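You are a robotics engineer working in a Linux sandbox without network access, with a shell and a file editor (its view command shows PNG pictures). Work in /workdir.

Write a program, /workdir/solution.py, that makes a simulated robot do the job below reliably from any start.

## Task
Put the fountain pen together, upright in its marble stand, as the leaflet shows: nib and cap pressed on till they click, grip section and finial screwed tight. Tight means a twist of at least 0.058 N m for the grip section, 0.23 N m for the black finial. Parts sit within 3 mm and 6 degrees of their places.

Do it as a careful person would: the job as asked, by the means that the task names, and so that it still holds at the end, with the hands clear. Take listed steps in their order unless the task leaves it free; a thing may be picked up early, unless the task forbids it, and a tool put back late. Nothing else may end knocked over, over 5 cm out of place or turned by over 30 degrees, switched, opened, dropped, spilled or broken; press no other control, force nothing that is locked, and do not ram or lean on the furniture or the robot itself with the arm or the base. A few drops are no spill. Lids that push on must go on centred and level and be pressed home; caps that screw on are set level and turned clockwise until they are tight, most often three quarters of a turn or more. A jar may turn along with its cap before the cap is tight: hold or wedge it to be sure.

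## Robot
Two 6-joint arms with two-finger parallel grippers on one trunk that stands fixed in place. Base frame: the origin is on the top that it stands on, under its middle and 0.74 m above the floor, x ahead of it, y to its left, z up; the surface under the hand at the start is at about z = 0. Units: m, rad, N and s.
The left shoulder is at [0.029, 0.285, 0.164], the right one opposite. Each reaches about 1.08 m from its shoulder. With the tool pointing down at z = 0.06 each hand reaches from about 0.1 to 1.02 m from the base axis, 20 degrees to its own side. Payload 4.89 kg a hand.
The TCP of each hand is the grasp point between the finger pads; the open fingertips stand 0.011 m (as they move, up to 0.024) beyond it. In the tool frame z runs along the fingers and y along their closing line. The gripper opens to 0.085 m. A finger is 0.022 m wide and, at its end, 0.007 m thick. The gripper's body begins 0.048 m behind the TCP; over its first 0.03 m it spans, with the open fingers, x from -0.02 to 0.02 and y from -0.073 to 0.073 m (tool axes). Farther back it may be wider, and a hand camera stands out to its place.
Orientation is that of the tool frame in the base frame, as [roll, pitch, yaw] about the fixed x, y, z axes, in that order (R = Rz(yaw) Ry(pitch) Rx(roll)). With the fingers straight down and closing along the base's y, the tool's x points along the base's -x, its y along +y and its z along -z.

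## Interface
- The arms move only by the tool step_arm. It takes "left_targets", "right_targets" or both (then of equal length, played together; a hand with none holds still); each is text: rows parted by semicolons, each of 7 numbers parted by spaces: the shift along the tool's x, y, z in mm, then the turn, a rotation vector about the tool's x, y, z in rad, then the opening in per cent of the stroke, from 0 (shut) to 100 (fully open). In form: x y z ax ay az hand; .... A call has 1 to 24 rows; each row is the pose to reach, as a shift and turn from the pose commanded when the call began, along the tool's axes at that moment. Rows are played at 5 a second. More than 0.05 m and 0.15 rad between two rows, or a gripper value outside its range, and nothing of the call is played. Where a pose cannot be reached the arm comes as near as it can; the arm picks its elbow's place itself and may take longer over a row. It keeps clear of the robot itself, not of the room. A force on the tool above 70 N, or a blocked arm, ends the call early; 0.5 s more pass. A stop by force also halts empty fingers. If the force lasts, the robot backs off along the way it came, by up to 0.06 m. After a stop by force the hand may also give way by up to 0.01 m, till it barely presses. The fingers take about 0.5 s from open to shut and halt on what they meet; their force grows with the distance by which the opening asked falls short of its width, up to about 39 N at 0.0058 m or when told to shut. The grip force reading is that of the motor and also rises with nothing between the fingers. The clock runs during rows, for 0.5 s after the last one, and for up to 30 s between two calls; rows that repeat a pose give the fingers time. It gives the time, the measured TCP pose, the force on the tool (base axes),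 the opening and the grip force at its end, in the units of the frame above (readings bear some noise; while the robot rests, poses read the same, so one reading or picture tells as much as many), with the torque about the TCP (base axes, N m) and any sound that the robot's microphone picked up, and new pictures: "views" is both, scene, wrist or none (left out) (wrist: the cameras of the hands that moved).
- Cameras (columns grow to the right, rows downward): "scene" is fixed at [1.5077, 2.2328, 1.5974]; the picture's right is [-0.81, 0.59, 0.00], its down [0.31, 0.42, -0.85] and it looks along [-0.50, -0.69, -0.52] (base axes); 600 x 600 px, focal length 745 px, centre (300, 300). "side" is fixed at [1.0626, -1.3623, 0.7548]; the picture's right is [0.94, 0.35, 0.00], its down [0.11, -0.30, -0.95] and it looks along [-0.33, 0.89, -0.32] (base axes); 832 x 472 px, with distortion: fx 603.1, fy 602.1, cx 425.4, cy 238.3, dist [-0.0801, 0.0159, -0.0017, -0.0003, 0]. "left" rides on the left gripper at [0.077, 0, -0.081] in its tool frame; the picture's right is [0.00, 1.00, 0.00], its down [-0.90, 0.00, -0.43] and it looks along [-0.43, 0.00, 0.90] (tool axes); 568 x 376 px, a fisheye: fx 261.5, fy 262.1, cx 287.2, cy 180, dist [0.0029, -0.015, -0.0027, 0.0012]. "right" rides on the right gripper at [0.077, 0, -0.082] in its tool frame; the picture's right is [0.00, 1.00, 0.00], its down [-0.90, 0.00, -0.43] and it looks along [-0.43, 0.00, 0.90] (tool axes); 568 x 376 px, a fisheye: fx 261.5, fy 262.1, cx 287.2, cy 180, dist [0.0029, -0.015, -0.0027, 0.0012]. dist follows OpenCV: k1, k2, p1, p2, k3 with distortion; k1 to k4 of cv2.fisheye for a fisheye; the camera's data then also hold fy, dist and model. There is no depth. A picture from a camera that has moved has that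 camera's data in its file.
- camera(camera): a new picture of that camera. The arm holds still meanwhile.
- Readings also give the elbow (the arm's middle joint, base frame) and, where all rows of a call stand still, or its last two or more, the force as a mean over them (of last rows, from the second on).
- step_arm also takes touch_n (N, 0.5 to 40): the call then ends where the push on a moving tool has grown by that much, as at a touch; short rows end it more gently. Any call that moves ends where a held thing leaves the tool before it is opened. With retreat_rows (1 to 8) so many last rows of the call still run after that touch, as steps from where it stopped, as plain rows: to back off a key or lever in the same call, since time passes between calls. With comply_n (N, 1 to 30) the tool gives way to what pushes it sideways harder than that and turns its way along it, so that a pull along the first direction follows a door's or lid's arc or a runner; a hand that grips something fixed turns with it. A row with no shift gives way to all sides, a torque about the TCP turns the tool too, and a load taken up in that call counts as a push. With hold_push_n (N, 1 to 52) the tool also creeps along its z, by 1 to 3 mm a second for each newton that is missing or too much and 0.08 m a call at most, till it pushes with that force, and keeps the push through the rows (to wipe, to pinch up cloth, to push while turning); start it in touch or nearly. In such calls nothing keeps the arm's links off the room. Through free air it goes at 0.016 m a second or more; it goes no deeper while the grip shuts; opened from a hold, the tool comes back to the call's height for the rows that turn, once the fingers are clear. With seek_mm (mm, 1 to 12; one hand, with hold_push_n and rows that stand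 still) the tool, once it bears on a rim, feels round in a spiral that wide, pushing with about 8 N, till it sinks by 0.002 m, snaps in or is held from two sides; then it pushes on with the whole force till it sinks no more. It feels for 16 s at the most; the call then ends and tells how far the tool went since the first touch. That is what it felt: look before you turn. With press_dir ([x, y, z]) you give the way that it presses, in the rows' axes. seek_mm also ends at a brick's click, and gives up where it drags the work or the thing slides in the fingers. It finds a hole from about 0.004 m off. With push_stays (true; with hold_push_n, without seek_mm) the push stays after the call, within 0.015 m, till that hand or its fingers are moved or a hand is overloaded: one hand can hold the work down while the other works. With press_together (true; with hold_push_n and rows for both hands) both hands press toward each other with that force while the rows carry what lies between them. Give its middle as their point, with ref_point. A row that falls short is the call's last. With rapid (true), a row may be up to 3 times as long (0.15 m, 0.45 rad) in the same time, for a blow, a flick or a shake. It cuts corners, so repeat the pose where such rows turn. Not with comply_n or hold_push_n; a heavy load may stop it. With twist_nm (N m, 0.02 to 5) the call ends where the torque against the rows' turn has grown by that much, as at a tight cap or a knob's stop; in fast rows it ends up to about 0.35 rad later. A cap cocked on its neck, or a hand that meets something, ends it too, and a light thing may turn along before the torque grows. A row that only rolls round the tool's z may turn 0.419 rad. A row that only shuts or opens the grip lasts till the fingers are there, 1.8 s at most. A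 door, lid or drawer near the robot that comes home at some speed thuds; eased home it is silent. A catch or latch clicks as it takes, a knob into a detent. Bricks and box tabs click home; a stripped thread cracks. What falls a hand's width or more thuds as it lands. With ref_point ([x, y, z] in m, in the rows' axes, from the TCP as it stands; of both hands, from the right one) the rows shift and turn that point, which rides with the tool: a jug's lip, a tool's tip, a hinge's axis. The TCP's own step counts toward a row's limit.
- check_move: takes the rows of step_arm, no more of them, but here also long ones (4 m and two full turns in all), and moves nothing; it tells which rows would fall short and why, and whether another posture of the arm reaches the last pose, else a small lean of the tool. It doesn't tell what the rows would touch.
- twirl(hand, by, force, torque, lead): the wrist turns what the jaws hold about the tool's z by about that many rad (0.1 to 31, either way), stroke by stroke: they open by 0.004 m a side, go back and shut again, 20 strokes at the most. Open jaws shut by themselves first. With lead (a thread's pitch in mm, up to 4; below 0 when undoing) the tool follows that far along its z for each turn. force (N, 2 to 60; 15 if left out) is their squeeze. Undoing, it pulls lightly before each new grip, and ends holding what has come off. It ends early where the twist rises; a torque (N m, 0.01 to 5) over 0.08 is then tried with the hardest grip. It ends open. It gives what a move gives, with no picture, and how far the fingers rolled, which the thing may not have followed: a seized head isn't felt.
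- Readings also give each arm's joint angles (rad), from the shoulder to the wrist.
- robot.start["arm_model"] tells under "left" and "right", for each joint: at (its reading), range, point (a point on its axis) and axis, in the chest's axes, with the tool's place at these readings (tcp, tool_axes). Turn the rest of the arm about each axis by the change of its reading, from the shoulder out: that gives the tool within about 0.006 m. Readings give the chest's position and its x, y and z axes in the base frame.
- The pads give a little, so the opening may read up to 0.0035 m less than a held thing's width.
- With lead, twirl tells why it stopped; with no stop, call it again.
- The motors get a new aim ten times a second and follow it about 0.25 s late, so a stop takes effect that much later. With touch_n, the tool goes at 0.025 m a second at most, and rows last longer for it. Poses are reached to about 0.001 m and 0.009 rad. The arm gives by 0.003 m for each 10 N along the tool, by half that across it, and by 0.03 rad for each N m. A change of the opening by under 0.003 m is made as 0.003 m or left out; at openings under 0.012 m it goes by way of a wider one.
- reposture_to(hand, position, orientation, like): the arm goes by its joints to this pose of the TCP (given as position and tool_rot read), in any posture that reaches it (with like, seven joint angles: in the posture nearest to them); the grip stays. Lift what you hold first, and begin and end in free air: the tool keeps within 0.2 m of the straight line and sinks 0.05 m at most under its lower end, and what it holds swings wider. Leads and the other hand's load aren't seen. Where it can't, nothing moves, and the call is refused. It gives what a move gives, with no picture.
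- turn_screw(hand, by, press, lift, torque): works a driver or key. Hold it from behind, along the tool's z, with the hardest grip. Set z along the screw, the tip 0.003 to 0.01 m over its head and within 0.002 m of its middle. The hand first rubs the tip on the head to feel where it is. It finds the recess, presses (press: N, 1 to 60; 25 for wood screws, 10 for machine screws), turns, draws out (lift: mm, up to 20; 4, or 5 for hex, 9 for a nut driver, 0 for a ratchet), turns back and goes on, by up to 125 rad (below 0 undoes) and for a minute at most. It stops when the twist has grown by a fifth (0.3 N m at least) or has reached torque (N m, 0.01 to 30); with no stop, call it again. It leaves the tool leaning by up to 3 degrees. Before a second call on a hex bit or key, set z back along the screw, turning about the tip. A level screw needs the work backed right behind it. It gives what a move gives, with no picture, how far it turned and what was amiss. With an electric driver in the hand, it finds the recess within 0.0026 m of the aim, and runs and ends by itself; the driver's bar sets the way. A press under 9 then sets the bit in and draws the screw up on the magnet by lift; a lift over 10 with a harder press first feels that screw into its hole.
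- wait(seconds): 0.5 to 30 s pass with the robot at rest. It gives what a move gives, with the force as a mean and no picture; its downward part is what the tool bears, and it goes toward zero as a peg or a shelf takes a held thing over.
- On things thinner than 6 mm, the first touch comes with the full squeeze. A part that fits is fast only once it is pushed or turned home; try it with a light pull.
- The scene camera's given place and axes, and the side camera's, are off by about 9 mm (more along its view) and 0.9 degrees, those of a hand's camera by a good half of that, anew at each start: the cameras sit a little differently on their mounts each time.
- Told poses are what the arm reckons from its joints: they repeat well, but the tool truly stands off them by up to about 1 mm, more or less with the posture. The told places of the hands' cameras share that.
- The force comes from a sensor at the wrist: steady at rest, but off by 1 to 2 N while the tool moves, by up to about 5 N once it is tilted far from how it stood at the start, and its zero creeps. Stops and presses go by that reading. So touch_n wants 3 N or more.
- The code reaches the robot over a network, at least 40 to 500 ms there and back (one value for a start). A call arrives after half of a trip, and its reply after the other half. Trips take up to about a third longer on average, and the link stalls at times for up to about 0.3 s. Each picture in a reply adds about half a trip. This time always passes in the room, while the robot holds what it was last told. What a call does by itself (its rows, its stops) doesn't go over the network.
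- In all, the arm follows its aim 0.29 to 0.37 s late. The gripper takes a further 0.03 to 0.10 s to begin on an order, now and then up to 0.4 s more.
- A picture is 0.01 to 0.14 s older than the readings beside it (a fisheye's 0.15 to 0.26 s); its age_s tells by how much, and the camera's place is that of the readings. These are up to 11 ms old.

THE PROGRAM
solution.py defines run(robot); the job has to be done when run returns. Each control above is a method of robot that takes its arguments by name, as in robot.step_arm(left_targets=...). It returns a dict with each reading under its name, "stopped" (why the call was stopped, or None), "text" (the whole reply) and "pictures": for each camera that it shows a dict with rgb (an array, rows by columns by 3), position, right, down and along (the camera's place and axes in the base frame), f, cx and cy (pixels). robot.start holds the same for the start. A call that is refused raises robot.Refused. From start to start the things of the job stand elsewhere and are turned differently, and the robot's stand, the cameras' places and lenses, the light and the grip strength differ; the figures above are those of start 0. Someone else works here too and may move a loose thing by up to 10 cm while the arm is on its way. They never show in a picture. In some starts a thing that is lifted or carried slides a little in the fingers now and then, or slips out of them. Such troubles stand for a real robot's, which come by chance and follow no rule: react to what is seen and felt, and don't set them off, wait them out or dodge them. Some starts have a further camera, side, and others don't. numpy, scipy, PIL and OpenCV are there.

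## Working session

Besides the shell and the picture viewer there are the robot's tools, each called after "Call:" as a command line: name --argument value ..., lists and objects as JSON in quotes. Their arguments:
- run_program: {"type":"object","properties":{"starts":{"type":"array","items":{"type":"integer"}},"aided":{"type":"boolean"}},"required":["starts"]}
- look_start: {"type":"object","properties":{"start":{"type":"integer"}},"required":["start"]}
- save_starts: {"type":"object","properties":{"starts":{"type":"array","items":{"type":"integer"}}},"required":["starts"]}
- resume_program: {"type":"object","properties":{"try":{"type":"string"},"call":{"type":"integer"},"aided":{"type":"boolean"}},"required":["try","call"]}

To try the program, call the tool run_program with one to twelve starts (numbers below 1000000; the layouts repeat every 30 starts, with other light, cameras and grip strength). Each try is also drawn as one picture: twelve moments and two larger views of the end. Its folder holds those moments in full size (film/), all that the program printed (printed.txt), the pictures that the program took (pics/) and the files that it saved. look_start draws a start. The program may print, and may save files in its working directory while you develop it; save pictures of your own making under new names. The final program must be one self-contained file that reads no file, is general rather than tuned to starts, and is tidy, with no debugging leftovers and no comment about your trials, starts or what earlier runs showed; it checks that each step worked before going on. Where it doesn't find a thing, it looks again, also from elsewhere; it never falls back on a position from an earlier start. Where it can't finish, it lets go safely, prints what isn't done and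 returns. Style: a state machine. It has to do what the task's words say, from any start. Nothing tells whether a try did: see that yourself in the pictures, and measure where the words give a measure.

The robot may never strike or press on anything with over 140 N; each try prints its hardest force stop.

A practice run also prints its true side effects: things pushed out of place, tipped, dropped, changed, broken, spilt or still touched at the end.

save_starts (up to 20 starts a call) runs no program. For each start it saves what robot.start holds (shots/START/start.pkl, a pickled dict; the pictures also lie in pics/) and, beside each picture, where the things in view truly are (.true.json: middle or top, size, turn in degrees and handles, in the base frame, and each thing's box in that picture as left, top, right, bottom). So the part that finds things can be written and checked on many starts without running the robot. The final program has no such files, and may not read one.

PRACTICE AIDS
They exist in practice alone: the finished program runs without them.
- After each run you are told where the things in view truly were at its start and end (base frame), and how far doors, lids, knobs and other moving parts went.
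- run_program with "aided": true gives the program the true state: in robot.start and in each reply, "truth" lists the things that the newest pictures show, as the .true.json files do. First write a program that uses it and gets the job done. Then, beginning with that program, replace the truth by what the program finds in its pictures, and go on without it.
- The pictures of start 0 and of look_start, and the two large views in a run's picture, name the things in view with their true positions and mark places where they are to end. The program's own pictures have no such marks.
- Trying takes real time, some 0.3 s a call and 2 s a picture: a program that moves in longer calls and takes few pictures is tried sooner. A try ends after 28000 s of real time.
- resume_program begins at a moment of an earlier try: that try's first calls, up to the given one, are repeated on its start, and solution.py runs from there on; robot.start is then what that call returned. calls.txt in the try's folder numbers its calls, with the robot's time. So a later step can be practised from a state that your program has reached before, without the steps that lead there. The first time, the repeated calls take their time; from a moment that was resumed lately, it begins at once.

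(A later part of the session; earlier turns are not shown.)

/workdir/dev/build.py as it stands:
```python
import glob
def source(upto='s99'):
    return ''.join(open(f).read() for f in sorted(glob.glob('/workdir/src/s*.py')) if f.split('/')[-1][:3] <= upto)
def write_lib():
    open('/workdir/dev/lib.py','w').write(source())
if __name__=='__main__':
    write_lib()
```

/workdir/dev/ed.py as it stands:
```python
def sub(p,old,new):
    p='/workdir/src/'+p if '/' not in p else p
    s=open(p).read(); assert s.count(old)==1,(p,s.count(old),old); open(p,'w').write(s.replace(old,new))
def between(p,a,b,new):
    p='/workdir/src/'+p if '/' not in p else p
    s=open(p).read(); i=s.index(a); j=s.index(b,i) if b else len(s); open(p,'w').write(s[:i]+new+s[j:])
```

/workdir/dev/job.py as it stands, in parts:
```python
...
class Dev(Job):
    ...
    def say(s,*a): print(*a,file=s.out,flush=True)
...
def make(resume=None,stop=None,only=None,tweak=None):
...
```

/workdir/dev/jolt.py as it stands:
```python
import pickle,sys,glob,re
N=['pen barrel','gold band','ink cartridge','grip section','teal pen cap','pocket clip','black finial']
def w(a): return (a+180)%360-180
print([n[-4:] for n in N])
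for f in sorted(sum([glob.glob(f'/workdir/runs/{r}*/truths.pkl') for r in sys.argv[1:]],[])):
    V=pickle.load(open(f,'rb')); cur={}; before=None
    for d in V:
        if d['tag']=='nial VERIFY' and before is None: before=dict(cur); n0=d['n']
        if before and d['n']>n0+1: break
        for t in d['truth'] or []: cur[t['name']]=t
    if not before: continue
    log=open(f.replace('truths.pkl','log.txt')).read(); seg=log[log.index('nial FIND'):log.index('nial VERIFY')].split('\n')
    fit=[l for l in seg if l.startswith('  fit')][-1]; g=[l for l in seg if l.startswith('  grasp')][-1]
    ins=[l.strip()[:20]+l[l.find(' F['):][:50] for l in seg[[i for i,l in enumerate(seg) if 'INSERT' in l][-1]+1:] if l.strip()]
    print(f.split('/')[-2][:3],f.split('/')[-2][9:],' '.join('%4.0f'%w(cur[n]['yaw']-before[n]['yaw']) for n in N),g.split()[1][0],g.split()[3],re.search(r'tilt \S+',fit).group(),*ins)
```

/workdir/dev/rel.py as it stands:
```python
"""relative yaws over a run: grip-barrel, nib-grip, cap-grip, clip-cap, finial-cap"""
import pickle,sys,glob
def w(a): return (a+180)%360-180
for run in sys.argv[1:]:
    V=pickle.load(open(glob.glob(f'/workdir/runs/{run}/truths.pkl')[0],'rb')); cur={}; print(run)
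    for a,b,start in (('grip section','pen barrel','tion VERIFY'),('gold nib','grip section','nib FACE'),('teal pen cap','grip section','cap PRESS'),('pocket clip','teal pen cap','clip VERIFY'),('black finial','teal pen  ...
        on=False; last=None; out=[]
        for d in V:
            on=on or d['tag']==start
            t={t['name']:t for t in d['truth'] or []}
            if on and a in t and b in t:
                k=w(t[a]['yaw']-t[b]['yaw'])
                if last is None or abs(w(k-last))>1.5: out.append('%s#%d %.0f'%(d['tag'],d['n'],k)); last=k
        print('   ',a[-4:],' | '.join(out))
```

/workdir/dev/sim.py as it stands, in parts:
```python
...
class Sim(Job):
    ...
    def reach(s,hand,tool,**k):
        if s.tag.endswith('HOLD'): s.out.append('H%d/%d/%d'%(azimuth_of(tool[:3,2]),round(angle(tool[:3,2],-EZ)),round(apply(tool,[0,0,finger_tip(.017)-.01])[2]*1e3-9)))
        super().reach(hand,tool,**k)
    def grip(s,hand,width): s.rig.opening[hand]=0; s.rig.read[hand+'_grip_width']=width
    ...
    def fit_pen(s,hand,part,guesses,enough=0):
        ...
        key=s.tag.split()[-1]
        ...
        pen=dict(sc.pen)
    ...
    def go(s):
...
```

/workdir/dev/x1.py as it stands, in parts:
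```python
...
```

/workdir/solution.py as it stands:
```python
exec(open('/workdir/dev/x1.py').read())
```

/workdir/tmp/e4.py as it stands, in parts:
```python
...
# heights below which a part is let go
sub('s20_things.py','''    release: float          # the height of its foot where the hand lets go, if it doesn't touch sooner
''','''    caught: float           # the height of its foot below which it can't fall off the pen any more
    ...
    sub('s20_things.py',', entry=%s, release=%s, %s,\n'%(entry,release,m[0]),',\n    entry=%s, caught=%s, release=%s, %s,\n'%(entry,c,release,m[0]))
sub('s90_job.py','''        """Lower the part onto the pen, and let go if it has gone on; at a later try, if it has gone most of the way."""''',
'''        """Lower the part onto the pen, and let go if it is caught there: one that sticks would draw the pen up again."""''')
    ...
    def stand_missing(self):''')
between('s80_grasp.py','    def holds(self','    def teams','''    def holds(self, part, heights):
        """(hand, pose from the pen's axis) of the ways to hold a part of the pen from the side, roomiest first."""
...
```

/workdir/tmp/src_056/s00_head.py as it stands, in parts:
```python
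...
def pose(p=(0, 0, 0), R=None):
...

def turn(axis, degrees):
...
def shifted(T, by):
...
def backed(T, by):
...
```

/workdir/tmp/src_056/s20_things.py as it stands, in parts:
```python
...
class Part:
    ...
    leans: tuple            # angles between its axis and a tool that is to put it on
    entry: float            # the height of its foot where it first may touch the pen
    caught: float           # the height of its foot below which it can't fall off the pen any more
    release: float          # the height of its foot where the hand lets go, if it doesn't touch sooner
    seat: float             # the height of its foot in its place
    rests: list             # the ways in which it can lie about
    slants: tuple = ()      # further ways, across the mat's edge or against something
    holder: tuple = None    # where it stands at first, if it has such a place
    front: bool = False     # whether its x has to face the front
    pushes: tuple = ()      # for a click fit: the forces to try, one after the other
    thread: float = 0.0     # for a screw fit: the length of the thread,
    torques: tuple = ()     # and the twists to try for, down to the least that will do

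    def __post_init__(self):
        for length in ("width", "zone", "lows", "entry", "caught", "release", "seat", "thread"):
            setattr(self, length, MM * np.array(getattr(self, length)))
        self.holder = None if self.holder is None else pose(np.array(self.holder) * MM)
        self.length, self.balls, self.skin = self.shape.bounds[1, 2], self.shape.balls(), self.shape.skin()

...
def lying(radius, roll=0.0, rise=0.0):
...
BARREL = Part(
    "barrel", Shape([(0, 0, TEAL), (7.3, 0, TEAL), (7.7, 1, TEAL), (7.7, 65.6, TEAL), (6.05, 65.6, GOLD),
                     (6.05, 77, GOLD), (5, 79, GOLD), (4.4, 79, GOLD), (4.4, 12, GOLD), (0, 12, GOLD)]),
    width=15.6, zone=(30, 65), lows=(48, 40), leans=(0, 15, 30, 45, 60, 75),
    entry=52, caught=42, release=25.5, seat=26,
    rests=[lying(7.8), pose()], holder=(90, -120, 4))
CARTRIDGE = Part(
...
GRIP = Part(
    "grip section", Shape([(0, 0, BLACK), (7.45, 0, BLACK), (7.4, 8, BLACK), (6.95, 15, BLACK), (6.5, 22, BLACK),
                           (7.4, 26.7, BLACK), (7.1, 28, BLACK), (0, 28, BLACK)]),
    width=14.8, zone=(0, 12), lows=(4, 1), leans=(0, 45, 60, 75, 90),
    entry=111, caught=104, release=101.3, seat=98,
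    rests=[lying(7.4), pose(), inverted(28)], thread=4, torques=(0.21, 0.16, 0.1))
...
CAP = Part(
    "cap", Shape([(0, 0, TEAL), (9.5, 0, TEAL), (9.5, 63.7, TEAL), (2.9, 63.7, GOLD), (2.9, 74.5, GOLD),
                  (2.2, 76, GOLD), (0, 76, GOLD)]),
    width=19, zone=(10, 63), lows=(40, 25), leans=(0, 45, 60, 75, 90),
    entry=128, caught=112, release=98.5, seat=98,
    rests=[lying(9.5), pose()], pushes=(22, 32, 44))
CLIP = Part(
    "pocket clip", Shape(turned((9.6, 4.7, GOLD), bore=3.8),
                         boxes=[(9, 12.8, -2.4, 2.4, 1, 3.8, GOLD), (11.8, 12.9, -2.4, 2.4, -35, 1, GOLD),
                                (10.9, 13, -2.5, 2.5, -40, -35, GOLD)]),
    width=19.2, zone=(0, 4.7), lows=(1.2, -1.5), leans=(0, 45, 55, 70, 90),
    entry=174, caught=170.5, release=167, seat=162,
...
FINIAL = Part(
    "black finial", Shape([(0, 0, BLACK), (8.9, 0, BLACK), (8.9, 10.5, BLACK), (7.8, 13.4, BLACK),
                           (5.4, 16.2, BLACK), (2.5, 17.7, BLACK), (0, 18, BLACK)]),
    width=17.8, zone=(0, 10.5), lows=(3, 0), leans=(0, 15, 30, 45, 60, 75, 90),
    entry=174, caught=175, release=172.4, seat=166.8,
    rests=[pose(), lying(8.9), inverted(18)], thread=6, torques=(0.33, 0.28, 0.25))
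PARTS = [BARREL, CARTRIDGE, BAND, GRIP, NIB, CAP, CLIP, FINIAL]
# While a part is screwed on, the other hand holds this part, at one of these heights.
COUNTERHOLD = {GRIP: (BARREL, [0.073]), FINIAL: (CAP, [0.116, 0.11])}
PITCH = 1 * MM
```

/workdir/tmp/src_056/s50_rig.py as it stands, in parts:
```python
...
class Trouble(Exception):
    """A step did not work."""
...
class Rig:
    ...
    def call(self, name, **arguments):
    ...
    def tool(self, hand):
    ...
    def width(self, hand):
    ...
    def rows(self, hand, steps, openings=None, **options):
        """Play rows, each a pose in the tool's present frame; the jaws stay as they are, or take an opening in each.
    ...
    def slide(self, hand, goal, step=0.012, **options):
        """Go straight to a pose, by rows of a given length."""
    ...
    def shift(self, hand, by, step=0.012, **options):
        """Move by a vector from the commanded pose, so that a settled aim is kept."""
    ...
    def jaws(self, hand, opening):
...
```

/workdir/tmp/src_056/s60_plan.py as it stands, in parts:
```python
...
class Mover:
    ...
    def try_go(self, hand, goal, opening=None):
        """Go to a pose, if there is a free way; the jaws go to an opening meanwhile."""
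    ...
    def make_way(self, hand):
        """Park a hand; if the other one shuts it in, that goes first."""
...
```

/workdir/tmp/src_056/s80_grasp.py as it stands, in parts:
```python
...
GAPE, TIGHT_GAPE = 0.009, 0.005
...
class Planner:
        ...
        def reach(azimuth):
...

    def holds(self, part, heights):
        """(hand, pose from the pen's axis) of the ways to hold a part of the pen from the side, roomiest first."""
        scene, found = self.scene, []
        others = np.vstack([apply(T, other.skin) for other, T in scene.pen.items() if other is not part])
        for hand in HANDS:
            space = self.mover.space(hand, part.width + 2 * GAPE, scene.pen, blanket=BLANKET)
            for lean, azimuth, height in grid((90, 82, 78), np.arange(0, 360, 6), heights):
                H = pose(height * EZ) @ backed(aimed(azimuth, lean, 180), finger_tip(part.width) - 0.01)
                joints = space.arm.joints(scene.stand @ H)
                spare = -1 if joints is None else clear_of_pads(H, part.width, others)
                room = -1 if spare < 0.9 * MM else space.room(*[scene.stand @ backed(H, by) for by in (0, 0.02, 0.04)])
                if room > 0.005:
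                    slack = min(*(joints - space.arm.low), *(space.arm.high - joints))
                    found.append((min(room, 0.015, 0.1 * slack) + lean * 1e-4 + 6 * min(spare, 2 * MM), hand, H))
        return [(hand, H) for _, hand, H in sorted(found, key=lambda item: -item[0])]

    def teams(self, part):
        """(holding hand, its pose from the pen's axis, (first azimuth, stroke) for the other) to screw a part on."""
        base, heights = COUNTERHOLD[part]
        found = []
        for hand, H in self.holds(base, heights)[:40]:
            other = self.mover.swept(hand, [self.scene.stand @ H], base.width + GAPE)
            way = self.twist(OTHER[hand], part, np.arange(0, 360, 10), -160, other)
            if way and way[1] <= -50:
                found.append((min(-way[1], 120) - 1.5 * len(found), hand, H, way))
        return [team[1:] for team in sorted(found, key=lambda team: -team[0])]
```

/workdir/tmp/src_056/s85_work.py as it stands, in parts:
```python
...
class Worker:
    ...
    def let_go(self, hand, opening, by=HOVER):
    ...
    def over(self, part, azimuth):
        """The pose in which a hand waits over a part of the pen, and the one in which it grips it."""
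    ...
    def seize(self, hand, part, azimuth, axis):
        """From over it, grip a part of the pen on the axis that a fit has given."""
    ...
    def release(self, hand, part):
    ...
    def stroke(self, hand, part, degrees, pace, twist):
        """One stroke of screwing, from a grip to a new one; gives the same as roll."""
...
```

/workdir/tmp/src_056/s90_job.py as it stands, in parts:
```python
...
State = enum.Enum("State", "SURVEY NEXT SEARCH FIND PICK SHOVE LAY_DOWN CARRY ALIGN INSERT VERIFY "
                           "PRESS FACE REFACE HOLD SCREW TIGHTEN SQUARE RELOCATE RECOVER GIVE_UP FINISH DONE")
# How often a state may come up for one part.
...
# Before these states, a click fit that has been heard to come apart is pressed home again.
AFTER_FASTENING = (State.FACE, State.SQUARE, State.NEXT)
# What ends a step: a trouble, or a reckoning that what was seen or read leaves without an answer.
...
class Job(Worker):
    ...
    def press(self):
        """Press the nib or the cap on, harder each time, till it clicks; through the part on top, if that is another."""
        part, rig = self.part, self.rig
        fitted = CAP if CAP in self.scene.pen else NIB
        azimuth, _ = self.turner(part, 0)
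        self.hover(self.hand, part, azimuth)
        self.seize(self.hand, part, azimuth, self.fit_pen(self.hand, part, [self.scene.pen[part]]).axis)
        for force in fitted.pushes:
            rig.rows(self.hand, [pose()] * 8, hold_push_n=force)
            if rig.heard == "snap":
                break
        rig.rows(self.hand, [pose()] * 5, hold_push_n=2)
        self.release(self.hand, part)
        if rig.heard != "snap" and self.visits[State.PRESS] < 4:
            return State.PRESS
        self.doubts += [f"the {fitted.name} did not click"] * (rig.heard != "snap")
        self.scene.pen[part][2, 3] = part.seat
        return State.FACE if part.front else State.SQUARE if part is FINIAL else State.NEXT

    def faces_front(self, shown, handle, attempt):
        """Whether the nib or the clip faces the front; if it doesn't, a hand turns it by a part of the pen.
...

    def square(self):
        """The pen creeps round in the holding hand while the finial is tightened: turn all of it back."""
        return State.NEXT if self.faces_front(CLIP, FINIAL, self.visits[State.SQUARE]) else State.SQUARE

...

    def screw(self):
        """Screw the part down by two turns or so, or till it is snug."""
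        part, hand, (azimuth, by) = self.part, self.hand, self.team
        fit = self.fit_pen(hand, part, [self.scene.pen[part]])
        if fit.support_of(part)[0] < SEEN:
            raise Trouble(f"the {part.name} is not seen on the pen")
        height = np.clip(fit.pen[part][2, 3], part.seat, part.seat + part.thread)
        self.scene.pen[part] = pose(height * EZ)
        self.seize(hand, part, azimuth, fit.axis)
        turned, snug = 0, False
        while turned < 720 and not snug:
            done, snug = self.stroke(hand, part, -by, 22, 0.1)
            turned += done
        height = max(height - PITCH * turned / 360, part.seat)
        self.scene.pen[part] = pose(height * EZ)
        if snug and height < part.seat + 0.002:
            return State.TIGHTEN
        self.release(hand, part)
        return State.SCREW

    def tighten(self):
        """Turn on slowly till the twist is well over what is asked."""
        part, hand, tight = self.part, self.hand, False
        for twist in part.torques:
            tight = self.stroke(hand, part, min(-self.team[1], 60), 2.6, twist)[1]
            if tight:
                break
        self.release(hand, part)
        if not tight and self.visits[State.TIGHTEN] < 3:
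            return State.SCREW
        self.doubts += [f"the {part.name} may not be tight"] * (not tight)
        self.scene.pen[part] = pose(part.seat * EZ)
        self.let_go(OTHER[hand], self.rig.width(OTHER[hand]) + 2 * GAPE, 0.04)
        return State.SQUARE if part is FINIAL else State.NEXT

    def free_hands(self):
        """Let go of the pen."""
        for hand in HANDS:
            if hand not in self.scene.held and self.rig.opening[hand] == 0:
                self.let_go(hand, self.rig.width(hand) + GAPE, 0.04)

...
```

```bash
cd /workdir/dev; cat > ../tmp/e5.py <<'EOF'
from ed import *
sub('s20_things.py','''# While a part is screwed on, the other hand holds this part, at one of these heights.
COUNTERHOLD = {GRIP: (BARREL, [0.073]), FINIAL: (CAP, [0.116, 0.11])}
''','''# While a part is screwed on, the other hand holds this part.
COUNTERHOLD = {GRIP: BARREL, FINIAL: CAP}
''')
sub('s20_things.py','''    front: bool = False ''','''    waists: tuple = ()      # the heights on the pen at which a hand can hold it from the side
    front: bool = False ''')
sub('s20_things.py','"seat", "thread"):','"seat", "waists", "thread"):')
sub('s20_things.py','holder=(90, -120, 4))','holder=(90, -120, 4), waists=(73,))')
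sub('s20_things.py','rests=[lying(9.5), pose()], pushes','rests=[lying(9.5), pose()], waists=(116, 110), pushes')
sub('s20_things.py','entry=174, caught=175, release=172.4','entry=174, caught=177, release=175.2')
sub('s80_grasp.py','def holds(self, part, heights):','def holds(self, part):')
sub('s80_grasp.py','np.arange(0, 360, 6), heights):','np.arange(0, 360, 6), part.waists):')
sub('s80_grasp.py','''    def teams(self, part):
        """(holding hand, its pose from the pen's axis, (first azimuth, stroke) for the other) to screw a part on."""
        base, heights = COUNTERHOLD[part]
        found = []
        for hand, H in self.holds(base, heights)[:40]:''','''    def teams(self, part, base):
        """(holding hand, its pose from the pen's axis, (first azimuth, stroke) for the other) to turn a part against a base."""
        found = []
        for hand, H in self.holds(base)[:40]:''')
sub('s90_job.py','HOLD SCREW TIGHTEN SQUARE','HOLD SCREW TIGHTEN SECURE SQUARE')
sub('s90_job.py','(State.FACE, State.SQUARE, State.NEXT)','(State.FACE, State.SECURE, State.SQUARE, State.NEXT)')
sub('s90_job.py','return State.FACE if part.front else State.SQUARE if part is FINIAL else State.NEXT','return State.FACE if part.front else State.SECURE if part is FINIAL else State.NEXT')
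between('s90_job.py','    def square(self):','    def screw(self):','''    def counterhold(self, base):
        """Hold a part of the pen from the side, with the other hand waiting over the present part."""
        for hand in HANDS:
            self.mover.make_way(hand)
        for holder, H, way in self.planner.teams(self.part, base)[:12]:
            self.hand, self.team = OTHER[holder], way
            if (self.mover.go(holder, backed(self.scene.stand @ H, 0.04), base.width + 2 * GAPE)
                    and self.mover.try_go(self.hand, self.over(self.part, way[0])[0], self.part.width + GAPE)):
                axis = self.fit_pen(holder, self.part, [self.scene.pen[self.part]]).axis
                self.reach(holder, axis @ H, exactly=True)
                return self.grip(holder, base.width)
        raise Trouble(f"no hand gets to hold the {base.name}")

    def hold(self):
        """Hold the pen, so that it can't turn along while the part is screwed on."""
        self.counterhold(COUNTERHOLD[self.part])
        return State.SCREW

''')
between('s90_job.py','    def tighten(self):','    def free_hands(self):','''    def twist_home(self, twists):
        """Turn the present part slowly, with a stroke for each of some twists, till one is reached; then let go of it."""
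        tight = any(self.stroke(self.hand, self.part, min(-self.team[1], 60), 2.6, twist)[1] for twist in twists)
        self.release(self.hand, self.part)
        return tight

    def tighten(self):
        """Turn on till the twist is well over what is asked."""
        part = self.part
        tight = self.twist_home(part.torques)
        if not tight and self.visits[State.TIGHTEN] < 3:
            return State.SCREW
        self.doubts += [f"the {part.name} may not be tight"] * (not tight)
        self.scene.pen[part] = pose(part.seat * EZ)
        self.free_hands()
        return State.SECURE if part is FINIAL else State.NEXT

    def secure(self):
        """That jolt may also have eased the grip section: twist the whole pen against its barrel, to be sure that it is tight."""
        self.counterhold(BARREL)
        self.seize(self.hand, FINIAL, self.team[0], self.fit_pen(self.hand, FINIAL, [self.scene.pen[FINIAL]]).axis)
        if not self.twist_home([PROOF_TWIST] * 4):
            self.doubts.append(f"the {GRIP.name} may not be tight")
        self.free_hands()
        return State.SQUARE

    def square(self):
        """The pen creeps round in the holding hand while it is twisted: turn all of it back."""
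        return State.NEXT if self.faces_front(CLIP, FINIAL, self.visits[State.SQUARE]) else State.SQUARE

''')
sub('s90_job.py','self.let_go(hand, self.rig.width(hand) + GAPE, 0.04)','self.let_go(hand, self.rig.width(hand) + 2 * GAPE, 0.04)')
sub('s90_job.py','''"""That jolt may also have eased the grip section: twist the whole pen against its barrel, to be sure that it is tight."""''','''"""The finial's jolt may have eased the grip section: twist the pen against its barrel to be sure of it."""''')
sub('s20_things.py','PITCH = 1 * MM','''PITCH = 1 * MM
PROOF_TWIST = 0.085     # more than the grip section needs, and less than makes the cap slip round on it''')
EOF
PYTHONPATH=. python ../tmp/e5.py; sed -i "s/s.tag.endswith('HOLD')/s.tag.endswith(('HOLD','SECURE'))/" sim.py; bash runsim.sh 0 "0 1 2 3 22" "4 7 8 10 11"
```

```text
0 |rrel R0 a16/78 |idge R0 a11/78 |band R0 a13/96 |tion R90 a11/101 H-126/78/73 |nib R45 a25/75 p25/65 |cap L45 a11/84 p11/99 |clip R70 a11/89 f10/125 |nial L0 a11/97 r10/111 H119/90/110 H-126/78/73 H0/0/180 s10/112 rows 3419 39s
1 |rrel L0 a16/78 |idge R0 a11/75 |band R0 a11/101 |tion L90 a11/85 H-156/78/73 |nib L90 a11/85 |cap L75 a11/95 p11/49 |clip R45 a11/106 f10/120 |nial L0 a11/94 r19/101 H-156/82/116 H-138/78/73 H0/0/180 s10/119 rows 3548 25s
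2 |rrel R0 a16/78 |idge R0 a11/78 |band R0 a13/96 |tion L45 a11/101 H-126/78/73 |nib L45 a11/89 p11/76 |cap L45 a11/88 |clip L45 a11/106 f10/125 |nial L0 a11/63 r10/111 H-120/90/110 H-120/78/73 H0/0/180 s10/112 rows 3387 31s
3 |rrel L0 a20/72 |idge R0 a11/75 |band R0 a11/101 |tion L90 a11/85 H-144/78/73 |nib L90 a11/95 |cap L45 a11/67 |clip L45 a20/107 f19/103 |nial L0 a11/81 r9/81 H-162/90/116 H-144/78/73 H0/0/180 s10/119 rows 3508 62s
22 |rrel R0 a16/78 |idge R0 a11/78 |band R0 a13/96 |tion L90 a11/84 H-126/78/73 |nib L90 a11/89 p11/81 |cap L75 a11/84 p11/80 |clip L70 a11/100 f10/108 |nial L0 a11/92 r10/111 H-120/90/110 H-120/78/73 H0/0/180 s10/112 rows 3532 27s
4 |rrel R0 a16/78 |idge R0 a11/84 |band R0 a11/88 |tion R90 a11/85 H144/78/73 |nib R90 a11/79 |cap L~ R75 a11/95 p11/49 |clip R70 a11/109 f9/101 |nial L0 a11/93 r10/118 H156/78/116 H138/78/73 H0/0/180 s10/119 rows 3744 29s
7 |rrel L0 a16/78 |idge R0 a20/72 |band R0 a20/62 |tion R90 a11/88 H144/78/73 |nib R~ R90 a11/89 |cap R45 a11/82 |clip R70 a16/122 f23/91 |nial L0 a11/56 r10/120 H162/90/116 H150/78/73 H0/0/180 s10/121 rows 3704 82s
8 |rrel L0 a16/78 |idge R0 a11/84 |band R0 a11/88 |tion R90 a11/94 H144/78/73 |nib R90 a11/83 |cap L75 a11/94 p11/80 |clip R45 a11/111 f19/116 |nial L0 a11/97 r10/120 H156/82/116 H150/78/73 H0/0/180 s10/121 rows 3576 29s
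10 |rrel R0 a20/72 |idge R0 a11/63 |band R0 a25/90 |tion R90 a11/95 H144/78/73 |nib R90 a11/93 |cap R60 a11/81 p11/49 |clip R45 a11/121 f23/92 |nial L0 a11/98 r10/118 H162/90/116 H144/78/73 H0/0/180 s10/119 rows 3572 57s
11 |rrel R0 a16/78 |idge R15 a11/88 |band R0 a11/101 |tion L90 a11/94 H-144/78/73 |nib L90 a11/91 |cap L45 a11/82 |clip R~ L90 a13/98 f23/90 |nial L0 a20/52 r19/101 H-162/90/116 H-138/78/73 H0/0/180 s10/121 rows 3914 87s
```

```bash
cd /workdir; cat > dev/x2.py <<'EOF'
exec(open('/workdir/dev/job.py').read())
N=['pen barrel','teal pen cap','pocket clip','black finial']
def w(a): return (a+180)%360-180
def tweak(j):
    rig,sc,step,S=j.rig,j.scene,j.step,dict(n=0,end=False); rng=np.random.default_rng(int(time.time()*1e3)%100000); out=open('trials.txt','w'); part=FINIAL
    def loop():
        hand=j.hand; O=OTHER[hand]; az=j.team[0]
        def Y():
            t={t['name']:t for t in rig.call('camera',camera=hand)['truth']}
            if any(n not in t for n in N): t.update({t['name']:t for t in rig.call('camera',camera=O)['truth']})
            return np.array([t[n]['yaw'] if n in t else np.nan for n in N]),[round(t[n]['foot_top_z'][0]*1e3-9) if n in t else 0 for n in (N[1],N[3])],t.get(N[3],{}).get('tilt',0)
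        fit=j.fit_pen(hand,part,[sc.pen[part]]); sc.pen[part]=pose(0.1728*EZ); j.seize(hand,part,az,fit.axis); home=rig.tool(hand)
        at=lambda z,dxy=(0,0): shifted(home,[*dxy,z-0.1728])
        height=lambda: rig.tool(hand)[2,3]-home[2,3]+0.1728
        while True:
            mode=['held','drop'][S['n']%2]; S['n']+=1
            rig.rows(hand,[pose([0,0,-0.002]),pose([0,0,-0.004])@turn(EZ,-3),pose([0,0,-0.006]),pose([0,0,-0.009])],touch_n=20)
            rig.jaws(O,CAP.width+GAPE); rig.slide(hand,at(0.178,rng.normal(0,0.0004,2))); a=Y(); off=(rig.tool(hand)-home)[:2,3]*1e3
            rig.shift(hand,((0.1724 if mode=='held' else 0.1752)-height())*EZ,0.002,touch_n=8)
            if mode=='drop': rig.jaws(hand,part.width+GAPE)
            b=Y(); k=w(b[0]-a[0]); bad=a[1][0]!=98 or a[1][1]<175 or b[1][1]!=173 or b[2]>3
            print(mode,*off.round(1),a[1][1],b[1][1],'kick',*k,'BAD' if bad else '',rig.heard or '',file=out,flush=True)
            S['end']=bad or abs(k[1]-k[0])>4 or S['n']>=32
            if S['end'] or abs(w(b[0][2]-90))>14: break
            rig.jaws(O,0)
            if mode=='drop': rig.slide(hand,at(0.1728)); rig.jaws(hand,0)
        j.release(hand,part); j.let_go(O,CAP.width+2*GAPE,0.04)
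        for s in (State.REFACE,State.HOLD,State.VERIFY): j.visits[s]=0
        return State.VERIFY if bad else State.REFACE
    def hooked(state):
        if state is State.SCREW and j.part is FINIAL and not S['end']:
            j.full.append(('nial TRIALS',j.n,b'')); j.say('TRIALS',j.n)
            try: return loop()
            except Trouble as e: S['end']=True; j.say('  trial trouble',e); return State.RECOVER
        return step(state)
    j.step=hooked
run=make(tweak=tweak)
EOF
echo "exec(open('/workdir/dev/x2.py').read())" > solution.py; cp -r src tmp/src_061; cd dev; PYTHONWARNINGS=ignore python -c "exec(open('x2.py').read()); print('ok')"
```

```text
ok
```

Call:
run_program --starts '[99,118,60,63,64,65,70,73,74,75,77,79]' --aided true

```text
start 99: the program did not end by itself; ended at 1112 s after 464 calls; force stops 0; side effects: none; picture: runs/061_start99/film.png
truly, at the start (base frame, m): pen barrel middle [0.595, -0.12, 0.053], turned 90.0 degrees; ink cartridge middle [0.595, -0.2, 0.05], turned 90.0 degrees; gold band middle [0.495, -0.12, 0.024], turned 90.0 degrees; pocket clip middle [0.531, -0.181, 0.018], turned -58.0 degrees; grip section middle [0.423, 0.134, 0.016], turned 0.0 degrees; gold nib middle [0.428, 0.09, 0.014], turned -87.0 degrees; teal pen cap middle [0.631, 0.109, 0.019], turned -65.0 degrees; black finial middle [0.622, 0.263, 0.018], turned -17.0 degrees; marble pen stand middle [0.505, 0.0, 0.035], turned 90.0 degrees; fountain pen board middle [0.515, 0.0, 0.03], turned 90.0 degrees; fountain pen leaflet middle [0.239, 0.0, 0.133], turned 90.0 degrees
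truly, at the end (base frame, m): pen barrel middle [0.505, 0.0, 0.075], turned 47.0 degrees; ink cartridge middle [0.505, 0.0, 0.084], turned 54.0 degrees; gold band middle [0.505, 0.0, 0.104], turned 47.0 degrees; pocket clip middle [0.506, 0.0, 0.154], turned 88.0 degrees; grip section middle [0.505, 0.0, 0.121], turned 89.0 degrees; gold nib middle [0.505, 0.0, 0.146], turned 90.0 degrees; teal pen cap middle [0.505, 0.0, 0.145], turned -116.0 degrees; black finial middle [0.505, 0.0, 0.191], turned -19.0 degrees

start 118: the program ran to its end; ended at 1972 s after 972 calls; force stops 0; side effects: none; picture: runs/061_start118/film.png
truly, at the start (base frame, m): pen barrel middle [0.545, -0.17, 0.053], turned 90.0 degrees; ink cartridge middle [0.545, -0.25, 0.05], turned 90.0 degrees; gold band middle [0.445, -0.17, 0.024], turned 90.0 degrees; pocket clip middle [0.556, 0.23, 0.018], turned -121.0 degrees; grip section middle [0.369, -0.175, 0.016], turned -32.0 degrees; gold nib middle [0.615, -0.224, 0.014], turned 26.0 degrees; teal pen cap middle [0.593, -0.091, 0.019], turned 57.0 degrees; black finial middle [0.469, 0.228, 0.018], turned -45.0 degrees; fountain pen leaflet middle [0.189, -0.05, 0.133], turned 90.0 degrees; marble pen stand middle [0.455, -0.05, 0.035], turned 90.0 degrees; fountain pen board middle [0.465, -0.05, 0.03], turned 90.0 degrees
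truly, at the end (base frame, m): pen barrel middle [0.455, -0.051, 0.075], turned 152.0 degrees; ink cartridge middle [0.455, -0.051, 0.084], turned 127.0 degrees; gold band middle [0.456, -0.051, 0.104], turned 126.0 degrees; pocket clip middle [0.457, -0.051, 0.154], turned 90.0 degrees; grip section middle [0.455, -0.051, 0.121], turned 93.0 degrees; gold nib middle [0.455, -0.051, 0.146], turned 90.0 degrees; teal pen cap middle [0.455, -0.051, 0.145], turned 82.0 degrees; black finial middle [0.455, -0.051, 0.185], turned -27.0 degrees
The pen is put together.
calls 972 clock 1972 real 6431 {'nib LAY_DOWN': 1}

start 60: the simulator could not run this start; take another

start 63: the program ran to its end; ended at 2266 s after 1055 calls; force stops 0; side effects: none; picture: runs/061_start63/film.png
truly, at the start (base frame, m): pen barrel middle [0.545, -0.17, 0.053], turned 90.0 degrees; ink cartridge middle [0.545, -0.25, 0.05], turned 90.0 degrees; gold band middle [0.445, -0.17, 0.024], turned 90.0 degrees; pocket clip middle [0.495, 0.201, 0.018], turned 68.0 degrees; grip section middle [0.549, 0.022, 0.016], turned -28.0 degrees; gold nib middle [0.453, 0.214, 0.014], turned -46.0 degrees; teal pen cap middle [0.548, 0.205, 0.019], turned -32.0 degrees; black finial middle [0.617, 0.124, 0.018], turned 87.0 degrees; marble pen stand middle [0.455, -0.05, 0.035], turned 90.0 degrees; fountain pen board middle [0.465, -0.05, 0.03], turned 90.0 degrees; fountain pen leaflet middle [0.189, -0.05, 0.133], turned 90.0 degrees
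truly, at the end (base frame, m): pen barrel middle [0.455, -0.051, 0.075], turned 133.0 degrees; ink cartridge middle [0.454, -0.051, 0.084], turned 134.0 degrees; gold band middle [0.455, -0.052, 0.104], turned 136.0 degrees; pocket clip middle [0.457, -0.051, 0.154], turned 90.0 degrees; grip section middle [0.455, -0.051, 0.121], turned 171.0 degrees; teal pen cap middle [0.455, -0.051, 0.145], turned 59.0 degrees; black finial middle [0.455, -0.051, 0.185], turned -65.0 degrees
The pen is put together.
calls 1055 clock 2266 real 7018 {'tion LAY_DOWN': 2, 'nial SEARCH': 2, 'nial LAY_DOWN': 1}

start 64: the program ran to its end; ended at 2318 s after 1052 calls; force stops 0; side effects: none; picture: runs/061_start64/film.png
truly, at the start (base frame, m): pen barrel middle [0.595, -0.07, 0.053], turned 90.0 degrees; ink cartridge middle [0.595, -0.15, 0.05], turned 90.0 degrees; gold band middle [0.495, -0.07, 0.024], turned 90.0 degrees; pocket clip middle [0.681, -0.102, 0.008], turned 96.0 degrees; grip section middle [0.588, 0.115, 0.016], turned 3.0 degrees; gold nib middle [0.655, -0.064, 0.014], turned 47.0 degrees; teal pen cap middle [0.668, 0.219, 0.019], turned -71.0 degrees; black finial middle [0.574, 0.148, 0.018], turned 124.0 degrees; marble pen stand middle [0.505, 0.05, 0.035], turned 90.0 degrees; fountain pen board middle [0.515, 0.05, 0.03], turned 90.0 degrees; fountain pen leaflet middle [0.239, 0.05, 0.133], turned 90.0 degrees
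truly, at the end (base frame, m): pen barrel middle [0.505, 0.05, 0.075], turned -74.0 degrees; ink cartridge middle [0.506, 0.051, 0.084], turned -131.0 degrees; gold band middle [0.505, 0.051, 0.104], turned -74.0 degrees; pocket clip middle [0.507, 0.051, 0.154], turned 90.0 degrees; grip section middle [0.505, 0.05, 0.121], turned 165.0 degrees; gold nib middle [0.505, 0.05, 0.146], turned 139.0 degrees; teal pen cap middle [0.505, 0.05, 0.145], turned -136.0 degrees; black finial middle [0.505, 0.05, 0.185], turned 144.0 degrees
The pen is put together.
calls 1052 clock 2318 real 7309 {}

start 65: the program ran to its end; ended at 1565 s after 633 calls; force stops 0; side effects: none; picture: runs/061_start65/film.png
truly, at the start (base frame, m): pen barrel middle [0.545, -0.22, 0.053], turned 90.0 degrees; ink cartridge middle [0.545, -0.3, 0.05], turned 90.0 degrees; gold band middle [0.445, -0.22, 0.024], turned 90.0 degrees; pocket clip middle [0.378, -0.048, 0.018], turned -58.0 degrees; grip section middle [0.56, -0.274, 0.016], turned -7.0 degrees; gold nib middle [0.612, -0.313, 0.014], turned -1.0 degrees; teal pen cap middle [0.376, -0.151, 0.019], turned 48.0 degrees; black finial middle [0.527, 0.072, 0.018], turned -41.0 degrees; marble pen stand middle [0.455, -0.1, 0.035], turned 90.0 degrees; fountain pen board middle [0.465, -0.1, 0.03], turned 90.0 degrees; fountain pen leaflet middle [0.189, -0.1, 0.133], turned 90.0 degrees
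truly, at the end (base frame, m): pen barrel middle [0.455, -0.1, 0.075], turned 135.0 degrees; ink cartridge middle [0.455, -0.1, 0.084], turned 118.0 degrees; gold band middle [0.455, -0.1, 0.104], turned 102.0 degrees; pocket clip middle [0.457, -0.101, 0.154], turned 92.0 degrees; grip section middle [0.455, -0.1, 0.121], turned 56.0 degrees; gold nib middle [0.455, -0.1, 0.146], turned 131.0 degrees; teal pen cap middle [0.455, -0.1, 0.145], turned 128.0 degrees; black finial middle [0.455, -0.1, 0.185], turned -9.0 degrees
The pen is put together.
calls 633 clock 1564 real 5256 {'nial SEARCH': 2}

start 70: the program ran to its end; ended at 1962 s after 893 calls; force stops 0; side effects: none; picture: runs/061_start70/film.png
truly, at the start (base frame, m): pen barrel middle [0.545, -0.07, 0.053], turned 90.0 degrees; ink cartridge middle [0.545, -0.15, 0.05], turned 90.0 degrees; gold band middle [0.445, -0.07, 0.024], turned 90.0 degrees; pocket clip middle [0.471, -0.134, 0.018], turned 142.0 degrees; grip section middle [0.392, 0.005, 0.016], turned 20.0 degrees; gold nib middle [0.404, -0.113, 0.014], turned 65.0 degrees; teal pen cap middle [0.549, 0.325, 0.019], turned 122.0 degrees; black finial middle [0.379, 0.293, 0.018], turned 53.0 degrees; marble pen stand middle [0.455, 0.05, 0.035], turned 90.0 degrees; fountain pen board middle [0.465, 0.05, 0.03], turned 90.0 degrees; fountain pen leaflet middle [0.189, 0.05, 0.133], turned 90.0 degrees
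truly, at the end (base frame, m): pen barrel middle [0.455, 0.049, 0.075], turned -145.0 degrees; ink cartridge middle [0.455, 0.05, 0.084], turned -133.0 degrees; gold band middle [0.456, 0.05, 0.104], turned -145.0 degrees; pocket clip middle [0.457, 0.05, 0.154], turned 89.0 degrees; grip section middle [0.455, 0.049, 0.121], turned 69.0 degrees; gold nib middle [0.455, 0.049, 0.146], turned 108.0 degrees; teal pen cap middle [0.455, 0.049, 0.145], turned -89.0 degrees; black finial middle [0.455, 0.049, 0.185], turned 117.0 degrees
The pen is put together.
calls 893 clock 1962 real 6262 {'cap LAY_DOWN': 1, 'nial SEARCH': 5}

start 73: the program ran to its end; ended at 1508 s after 612 calls; force stops 0; side effects: none; picture: runs/061_start73/film.png
truly, at the start (base frame, m): pen barrel middle [0.595, -0.02, 0.053], turned 90.0 degrees; ink cartridge middle [0.595, -0.1, 0.05], turned 90.0 degrees; gold band middle [0.495, -0.02, 0.024], turned 90.0 degrees; pocket clip middle [0.469, 0.304, 0.018], turned 21.0 degrees; grip section middle [0.604, 0.051, 0.016], turned 53.0 degrees; gold nib middle [0.685, 0.331, 0.014], turned -36.0 degrees; teal pen cap middle [0.454, 0.175, 0.019], turned 6.0 degrees; black finial middle [0.613, 0.214, 0.02], turned -78.0 degrees; marble pen stand middle [0.505, 0.1, 0.035], turned 90.0 degrees; fountain pen board middle [0.515, 0.1, 0.03], turned 90.0 degrees
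truly, at the end (base frame, m): pen barrel middle [0.505, 0.1, 0.075], turned -174.0 degrees; ink cartridge middle [0.505, 0.1, 0.084], turned -176.0 degrees; gold band middle [0.505, 0.1, 0.104], turned -174.0 degrees; pocket clip middle [0.507, 0.1, 0.154], turned 91.0 degrees; grip section middle [0.505, 0.1, 0.121], turned 44.0 degrees; teal pen cap middle [0.505, 0.1, 0.145], turned -25.0 degrees; black finial middle [0.505, 0.1, 0.185], turned -62.0 degrees
The pen is put together.
calls 612 clock 1507 real 5190 {'nib SEARCH': 2, 'nial LAY_DOWN': 1}

start 74: the program ran to its end; ended at 1807 s after 667 calls; force stops 0; side effects: none; picture: runs/061_start74/film.png
truly, at the start (base frame, m): pen barrel middle [0.545, -0.12, 0.053], turned 90.0 degrees; ink cartridge middle [0.545, -0.2, 0.05], turned 90.0 degrees; gold band middle [0.445, -0.12, 0.024], turned 90.0 degrees; pocket clip middle [0.37, 0.251, 0.018], turned 113.0 degrees; grip section middle [0.497, 0.106, 0.016], turned -9.0 degrees; gold nib middle [0.482, 0.257, 0.014], turned -59.0 degrees; teal pen cap middle [0.555, -0.024, 0.019], turned 140.0 degrees; black finial middle [0.384, -0.04, 0.018], turned 125.0 degrees; marble pen stand middle [0.455, 0.0, 0.035], turned 90.0 degrees; fountain pen board middle [0.465, 0.0, 0.03], turned 90.0 degrees
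truly, at the end (base frame, m): pen barrel middle [0.456, -0.001, 0.075], turned 93.0 degrees; ink cartridge middle [0.456, -0.001, 0.084], turned 111.0 degrees; gold band middle [0.456, -0.001, 0.104], turned 92.0 degrees; pocket clip middle [0.457, 0.0, 0.154], turned 91.0 degrees; grip section middle [0.456, -0.001, 0.121], turned 41.0 degrees; teal pen cap middle [0.456, -0.001, 0.145], turned 122.0 degrees; black finial middle [0.521, -0.105, 0.018], turned -23.0 degrees; brass knob middle [0.56, -0.25, -0.223], turned 90.0 degrees; brass washer middle [0.56, -0.19, -0.228], turned 90.0 degrees; marble pen stand middle [0.456, -0.001, 0.035], turned 90.0 degrees; fountain pen board middle [0.465, 0.0, 0.03], turned 90.0 degrees; brass washer middle [0.56, -0.13, -0.228], turned 90.0 degrees
DEV STOP nial SEARCH
calls 667 clock 1806 real 5199 {'nial RECOVER': 1, 'nial SEARCH': 27}

start 75: the program ran to its end; ended at 1858 s after 923 calls; force stops 0; side effects: none; picture: runs/061_start75/film.png
truly, at the start (base frame, m): pen barrel middle [0.595, -0.02, 0.053], turned 90.0 degrees; ink cartridge middle [0.595, -0.1, 0.05], turned 90.0 degrees; gold band middle [0.495, -0.02, 0.024], turned 90.0 degrees; pocket clip middle [0.406, 0.312, 0.018], turned 20.0 degrees; grip section middle [0.677, 0.033, 0.016], turned -45.0 degrees; gold nib middle [0.611, 0.321, 0.014], turned 26.0 degrees; teal pen cap middle [0.447, 0.315, 0.019], turned -92.0 degrees; black finial middle [0.526, 0.365, 0.018], turned -134.0 degrees; marble pen stand middle [0.505, 0.1, 0.035], turned 90.0 degrees; fountain pen board middle [0.515, 0.1, 0.03], turned 90.0 degrees; fountain pen leaflet middle [0.239, 0.1, 0.133], turned 90.0 degrees
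truly, at the end (base frame, m): pen barrel middle [0.505, 0.1, 0.075], turned -177.0 degrees; ink cartridge middle [0.505, 0.1, 0.084], turned -172.0 degrees; gold band middle [0.504, 0.1, 0.104], turned -179.0 degrees; pocket clip middle [0.506, 0.1, 0.154], turned 90.0 degrees; grip section middle [0.505, 0.1, 0.121], turned 74.0 degrees; teal pen cap middle [0.505, 0.1, 0.145], turned 155.0 degrees; black finial middle [0.505, 0.1, 0.185], turned -165.0 degrees
The pen is put together.
calls 923 clock 1858 real 6140 {'nib LAY_DOWN': 1}

start 77: the simulator could not run this start; take another

start 79: the simulator could not run this start; take another
```

```bash
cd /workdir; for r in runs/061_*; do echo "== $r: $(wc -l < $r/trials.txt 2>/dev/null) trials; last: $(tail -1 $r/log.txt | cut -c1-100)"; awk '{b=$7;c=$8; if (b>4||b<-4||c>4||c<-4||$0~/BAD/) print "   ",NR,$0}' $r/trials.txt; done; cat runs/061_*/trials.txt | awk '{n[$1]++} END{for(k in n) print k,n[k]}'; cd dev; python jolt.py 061
```

```text
== runs/061_start118: 27 trials; last:  FINISH #970 t1960 r6414
    27 held 0.1 0.3 178 173 kick 0.0 -5.0 12.0 0.0  
== runs/061_start60: 4 trials; last: nial VERIFY #622 t1337 r4066
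    1 held 0.6 -0.9 178 173 kick -6.0 -5.0 -17.0 0.0  
    4 drop 0.1 -0.3 178 -4 kick 0.0 1.0 -1.0 -175.0 BAD 
== runs/061_start63: 19 trials; last:  FINISH #1053 t2253 r6998
    19 held -0.1 -0.4 178 174 kick 0.0 0.0 0.0 0.0 BAD 
== runs/061_start64: 32 trials; last:  FINISH #1050 t2304 r7288
    7 held -0.6 -0.6 178 173 kick 6.0 6.0 3.0 0.0  
== runs/061_start65: 1 trials; last:  FINISH #631 t1551 r5239
    1 held -0.7 0.6 178 173 kick -29.0 27.0 91.0 0.0  
== runs/061_start70: 22 trials; last:  FINISH #891 t1950 r6247
    5 held -0.5 0.0 178 173 kick 5.0 5.0 -2.0 0.0  
    18 drop 0.0 0.4 178 173 kick -5.0 -5.0 -13.0 -3.0  
    22 drop 0.2 -0.6 178 -3 kick 0.0 0.0 -2.0 -49.0 BAD 
== runs/061_start73: 2 trials; last:  FINISH #610 t1494 r5176
    2 drop 0.3 0.4 178 173 kick -5.0 12.0 26.0 24.0  
== runs/061_start74: 6 trials; last: STOP
    3 held 0.6 -0.4 178 173 kick -7.0 -7.0 -9.0 0.0  
    6 drop 0.1 -1.0 178 173 kick 0.0 0.0 0.0 0.0 BAD 
== runs/061_start75: 26 trials; last:  FINISH #921 t1844 r6125
    8 drop 0.0 0.6 178 173 kick 6.0 7.0 39.0 33.0  
    22 drop 0.3 -0.6 178 173 kick 5.0 6.0 5.0 -24.0  
    26 drop 0.0 -0.8 178 173 kick -4.0 16.0 -12.0 -2.0  
== runs/061_start77: 9 trials; last: nial REFACE #544 t1295 r4084
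    4 drop -0.9 0.9 178 173 kick 6.0 6.0 7.0 0.0  
    9 held 0.8 0.0 177 173 kick -20.0 25.0 32.0 0.0  
== runs/061_start79: 9 trials; last: nial REFACE #607 t1250 r4016
== runs/061_start99: 0 trials; last: nial HOLD #462 t1086 r2854
held 81
drop 76
['rrel', 'band', 'idge', 'tion', ' cap', 'clip', 'nial']
061 118    0    0    0    0   -1    0    0 l (0.0, tilt 0.1
061 63    0    0    0    0    0    0   -1 l (0.0, tilt 0.1
061 64    0    0    0    0    0    0    0 l (0.0, tilt 0.4
061 65   -1   -1    1   -1   -1    1   -1 l (0.0, tilt 0.1
061 70    1    0    2    0    0    0   26 l (0.0, tilt 0.1
061 73    0    0    0    0    0    0   -1 r (0.0, tilt 0.0
061 74    0    0    0    0    0    0    0 r (0.0, tilt 0.4
061 75    1    0    0    0    0    0    0 l (0.0, tilt 0.3
```

```bash
cd /workdir; ls runs/061_start99; cat runs/061_start99/printed.txt | tail -5; tail -3 runs/061_start99/calls.txt; tail -4 runs/061_start99/log.txt | cut -c1-140; free -m; cat /sys/fs/cgroup/memory.max /sys/fs/cgroup/memory.events /sys/fs/cgroup/memory.peak 2>/dev/null | tr '\n' ' '; echo; uptime; df -h /workdir | tail -1; cd dev; python rel.py 061_start{118,63,64,65,70,73,75} | grep -v "^    clip" | sed 's/tion /t/g; s/nial /f/g; s/VERIFY/V/g; s/SCREW/SC/g; s/SQUARE/SQ/g; s/FACE/F/g; s/#[0-9]*//g' | grep -v "^    ffV\|^     nib" | cut -c1-190; for s in 118 63 64 65 70 73 75; do echo $s $(sed -n '/^nial SECURE/,/^nial SQUARE/p' ../runs/061_start$s/log.txt | grep "^  #" | sed 's/(\(left\|right\) hand): the torque grew by the amoun\S*//; s/F\[[^]]*\]//' ); done
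```

```text
calls.txt
film
film.png
log.txt
pics
printed.txt
solution.py
trials.txt
462 1087.2 s camera
463 1102.3 s step_arm
464 1111.6 s step_arm
  fit #456 0.64/81 all 0.73 [  0.2   0.1 172.7] tilt 0.3 spin 10  st [-0.2  0. ] TRUE z173 t0 y-109.0
nial REFACE #456 t1067 r2811
  fit #462 0.93/138 all 0.83 [ -0.3   0.5 161.8] tilt 0.3 spin -2  st [-0.3 -0.1] TRUE z122 t0 y-2.0
nial HOLD #462 t1086 r2854
               total        used        free      shared  buff/cache   available
Mem:            3984         328        3682          13         196        3656
Swap:              0           0           0

 11:09:10 up  8:29,  0 users,  load average: 0.00, 0.06, 0.56
/dev/vda        252G  6.5G   75G   8% /
061_start118
    ttV -55 | tSC -108 | nib FIND -55 | fREF -58
     cap cap PRESS -8 | fSQ -11
061_start63
    ttV 42 | tSC -8 | nib FIND 41 | fSQ 37
     cap cap PRESS -100 | fSQ -112
061_start64
    ttV -116 | tSC -167 | nib FIND -118 | fREF -115 | fREF -117 | fSQ -121
     cap cap PRESS 70 | fSQ 59
061_start65
    ttV -76 | tSC -131 | nib FIND -77 | fREF -21 | fSQ -79
     cap cap PRESS 85 | fSQ 72
061_start70
    ttV -144 | tSC 165 | nib FIND -144 | fSQ -146
     cap cap PRESS -155 | fSQ -157
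061_start73
    ttV -136 | tSC 173 | nib SEARCH -139 | fREF -122 | fSQ -142
     cap cap PRESS -47 | fSQ -70
061_start75
    ttV -104 | tSC -156 | nib FIND -116 | fREF -114 | fREF -94 | fSQ -110
     cap cap PRESS 105 | fSQ 81
118 #947 stopped in row 3 T[0.09, 0.0, -0.08] w18.5
63 #1033 stopped in row 8 T[-0.08, -0.12, -0.09] w18.4
64 #1029 stopped in row 7 T[-0.08, 0.01, -0.05] w18.5
65 #610 stopped in row 6 T[-0.16, -0.03, -0.04] w18.4
70 #867 stopped in row 3 T[-0.15, 0.08, -0.02] w17.9
73 #574 stopped in row 18 T[-0.03, 0.01, -0.04] w17.8
75 #888 stopped in row 16 T[0.01, 0.12, -0.03] w18.2
```

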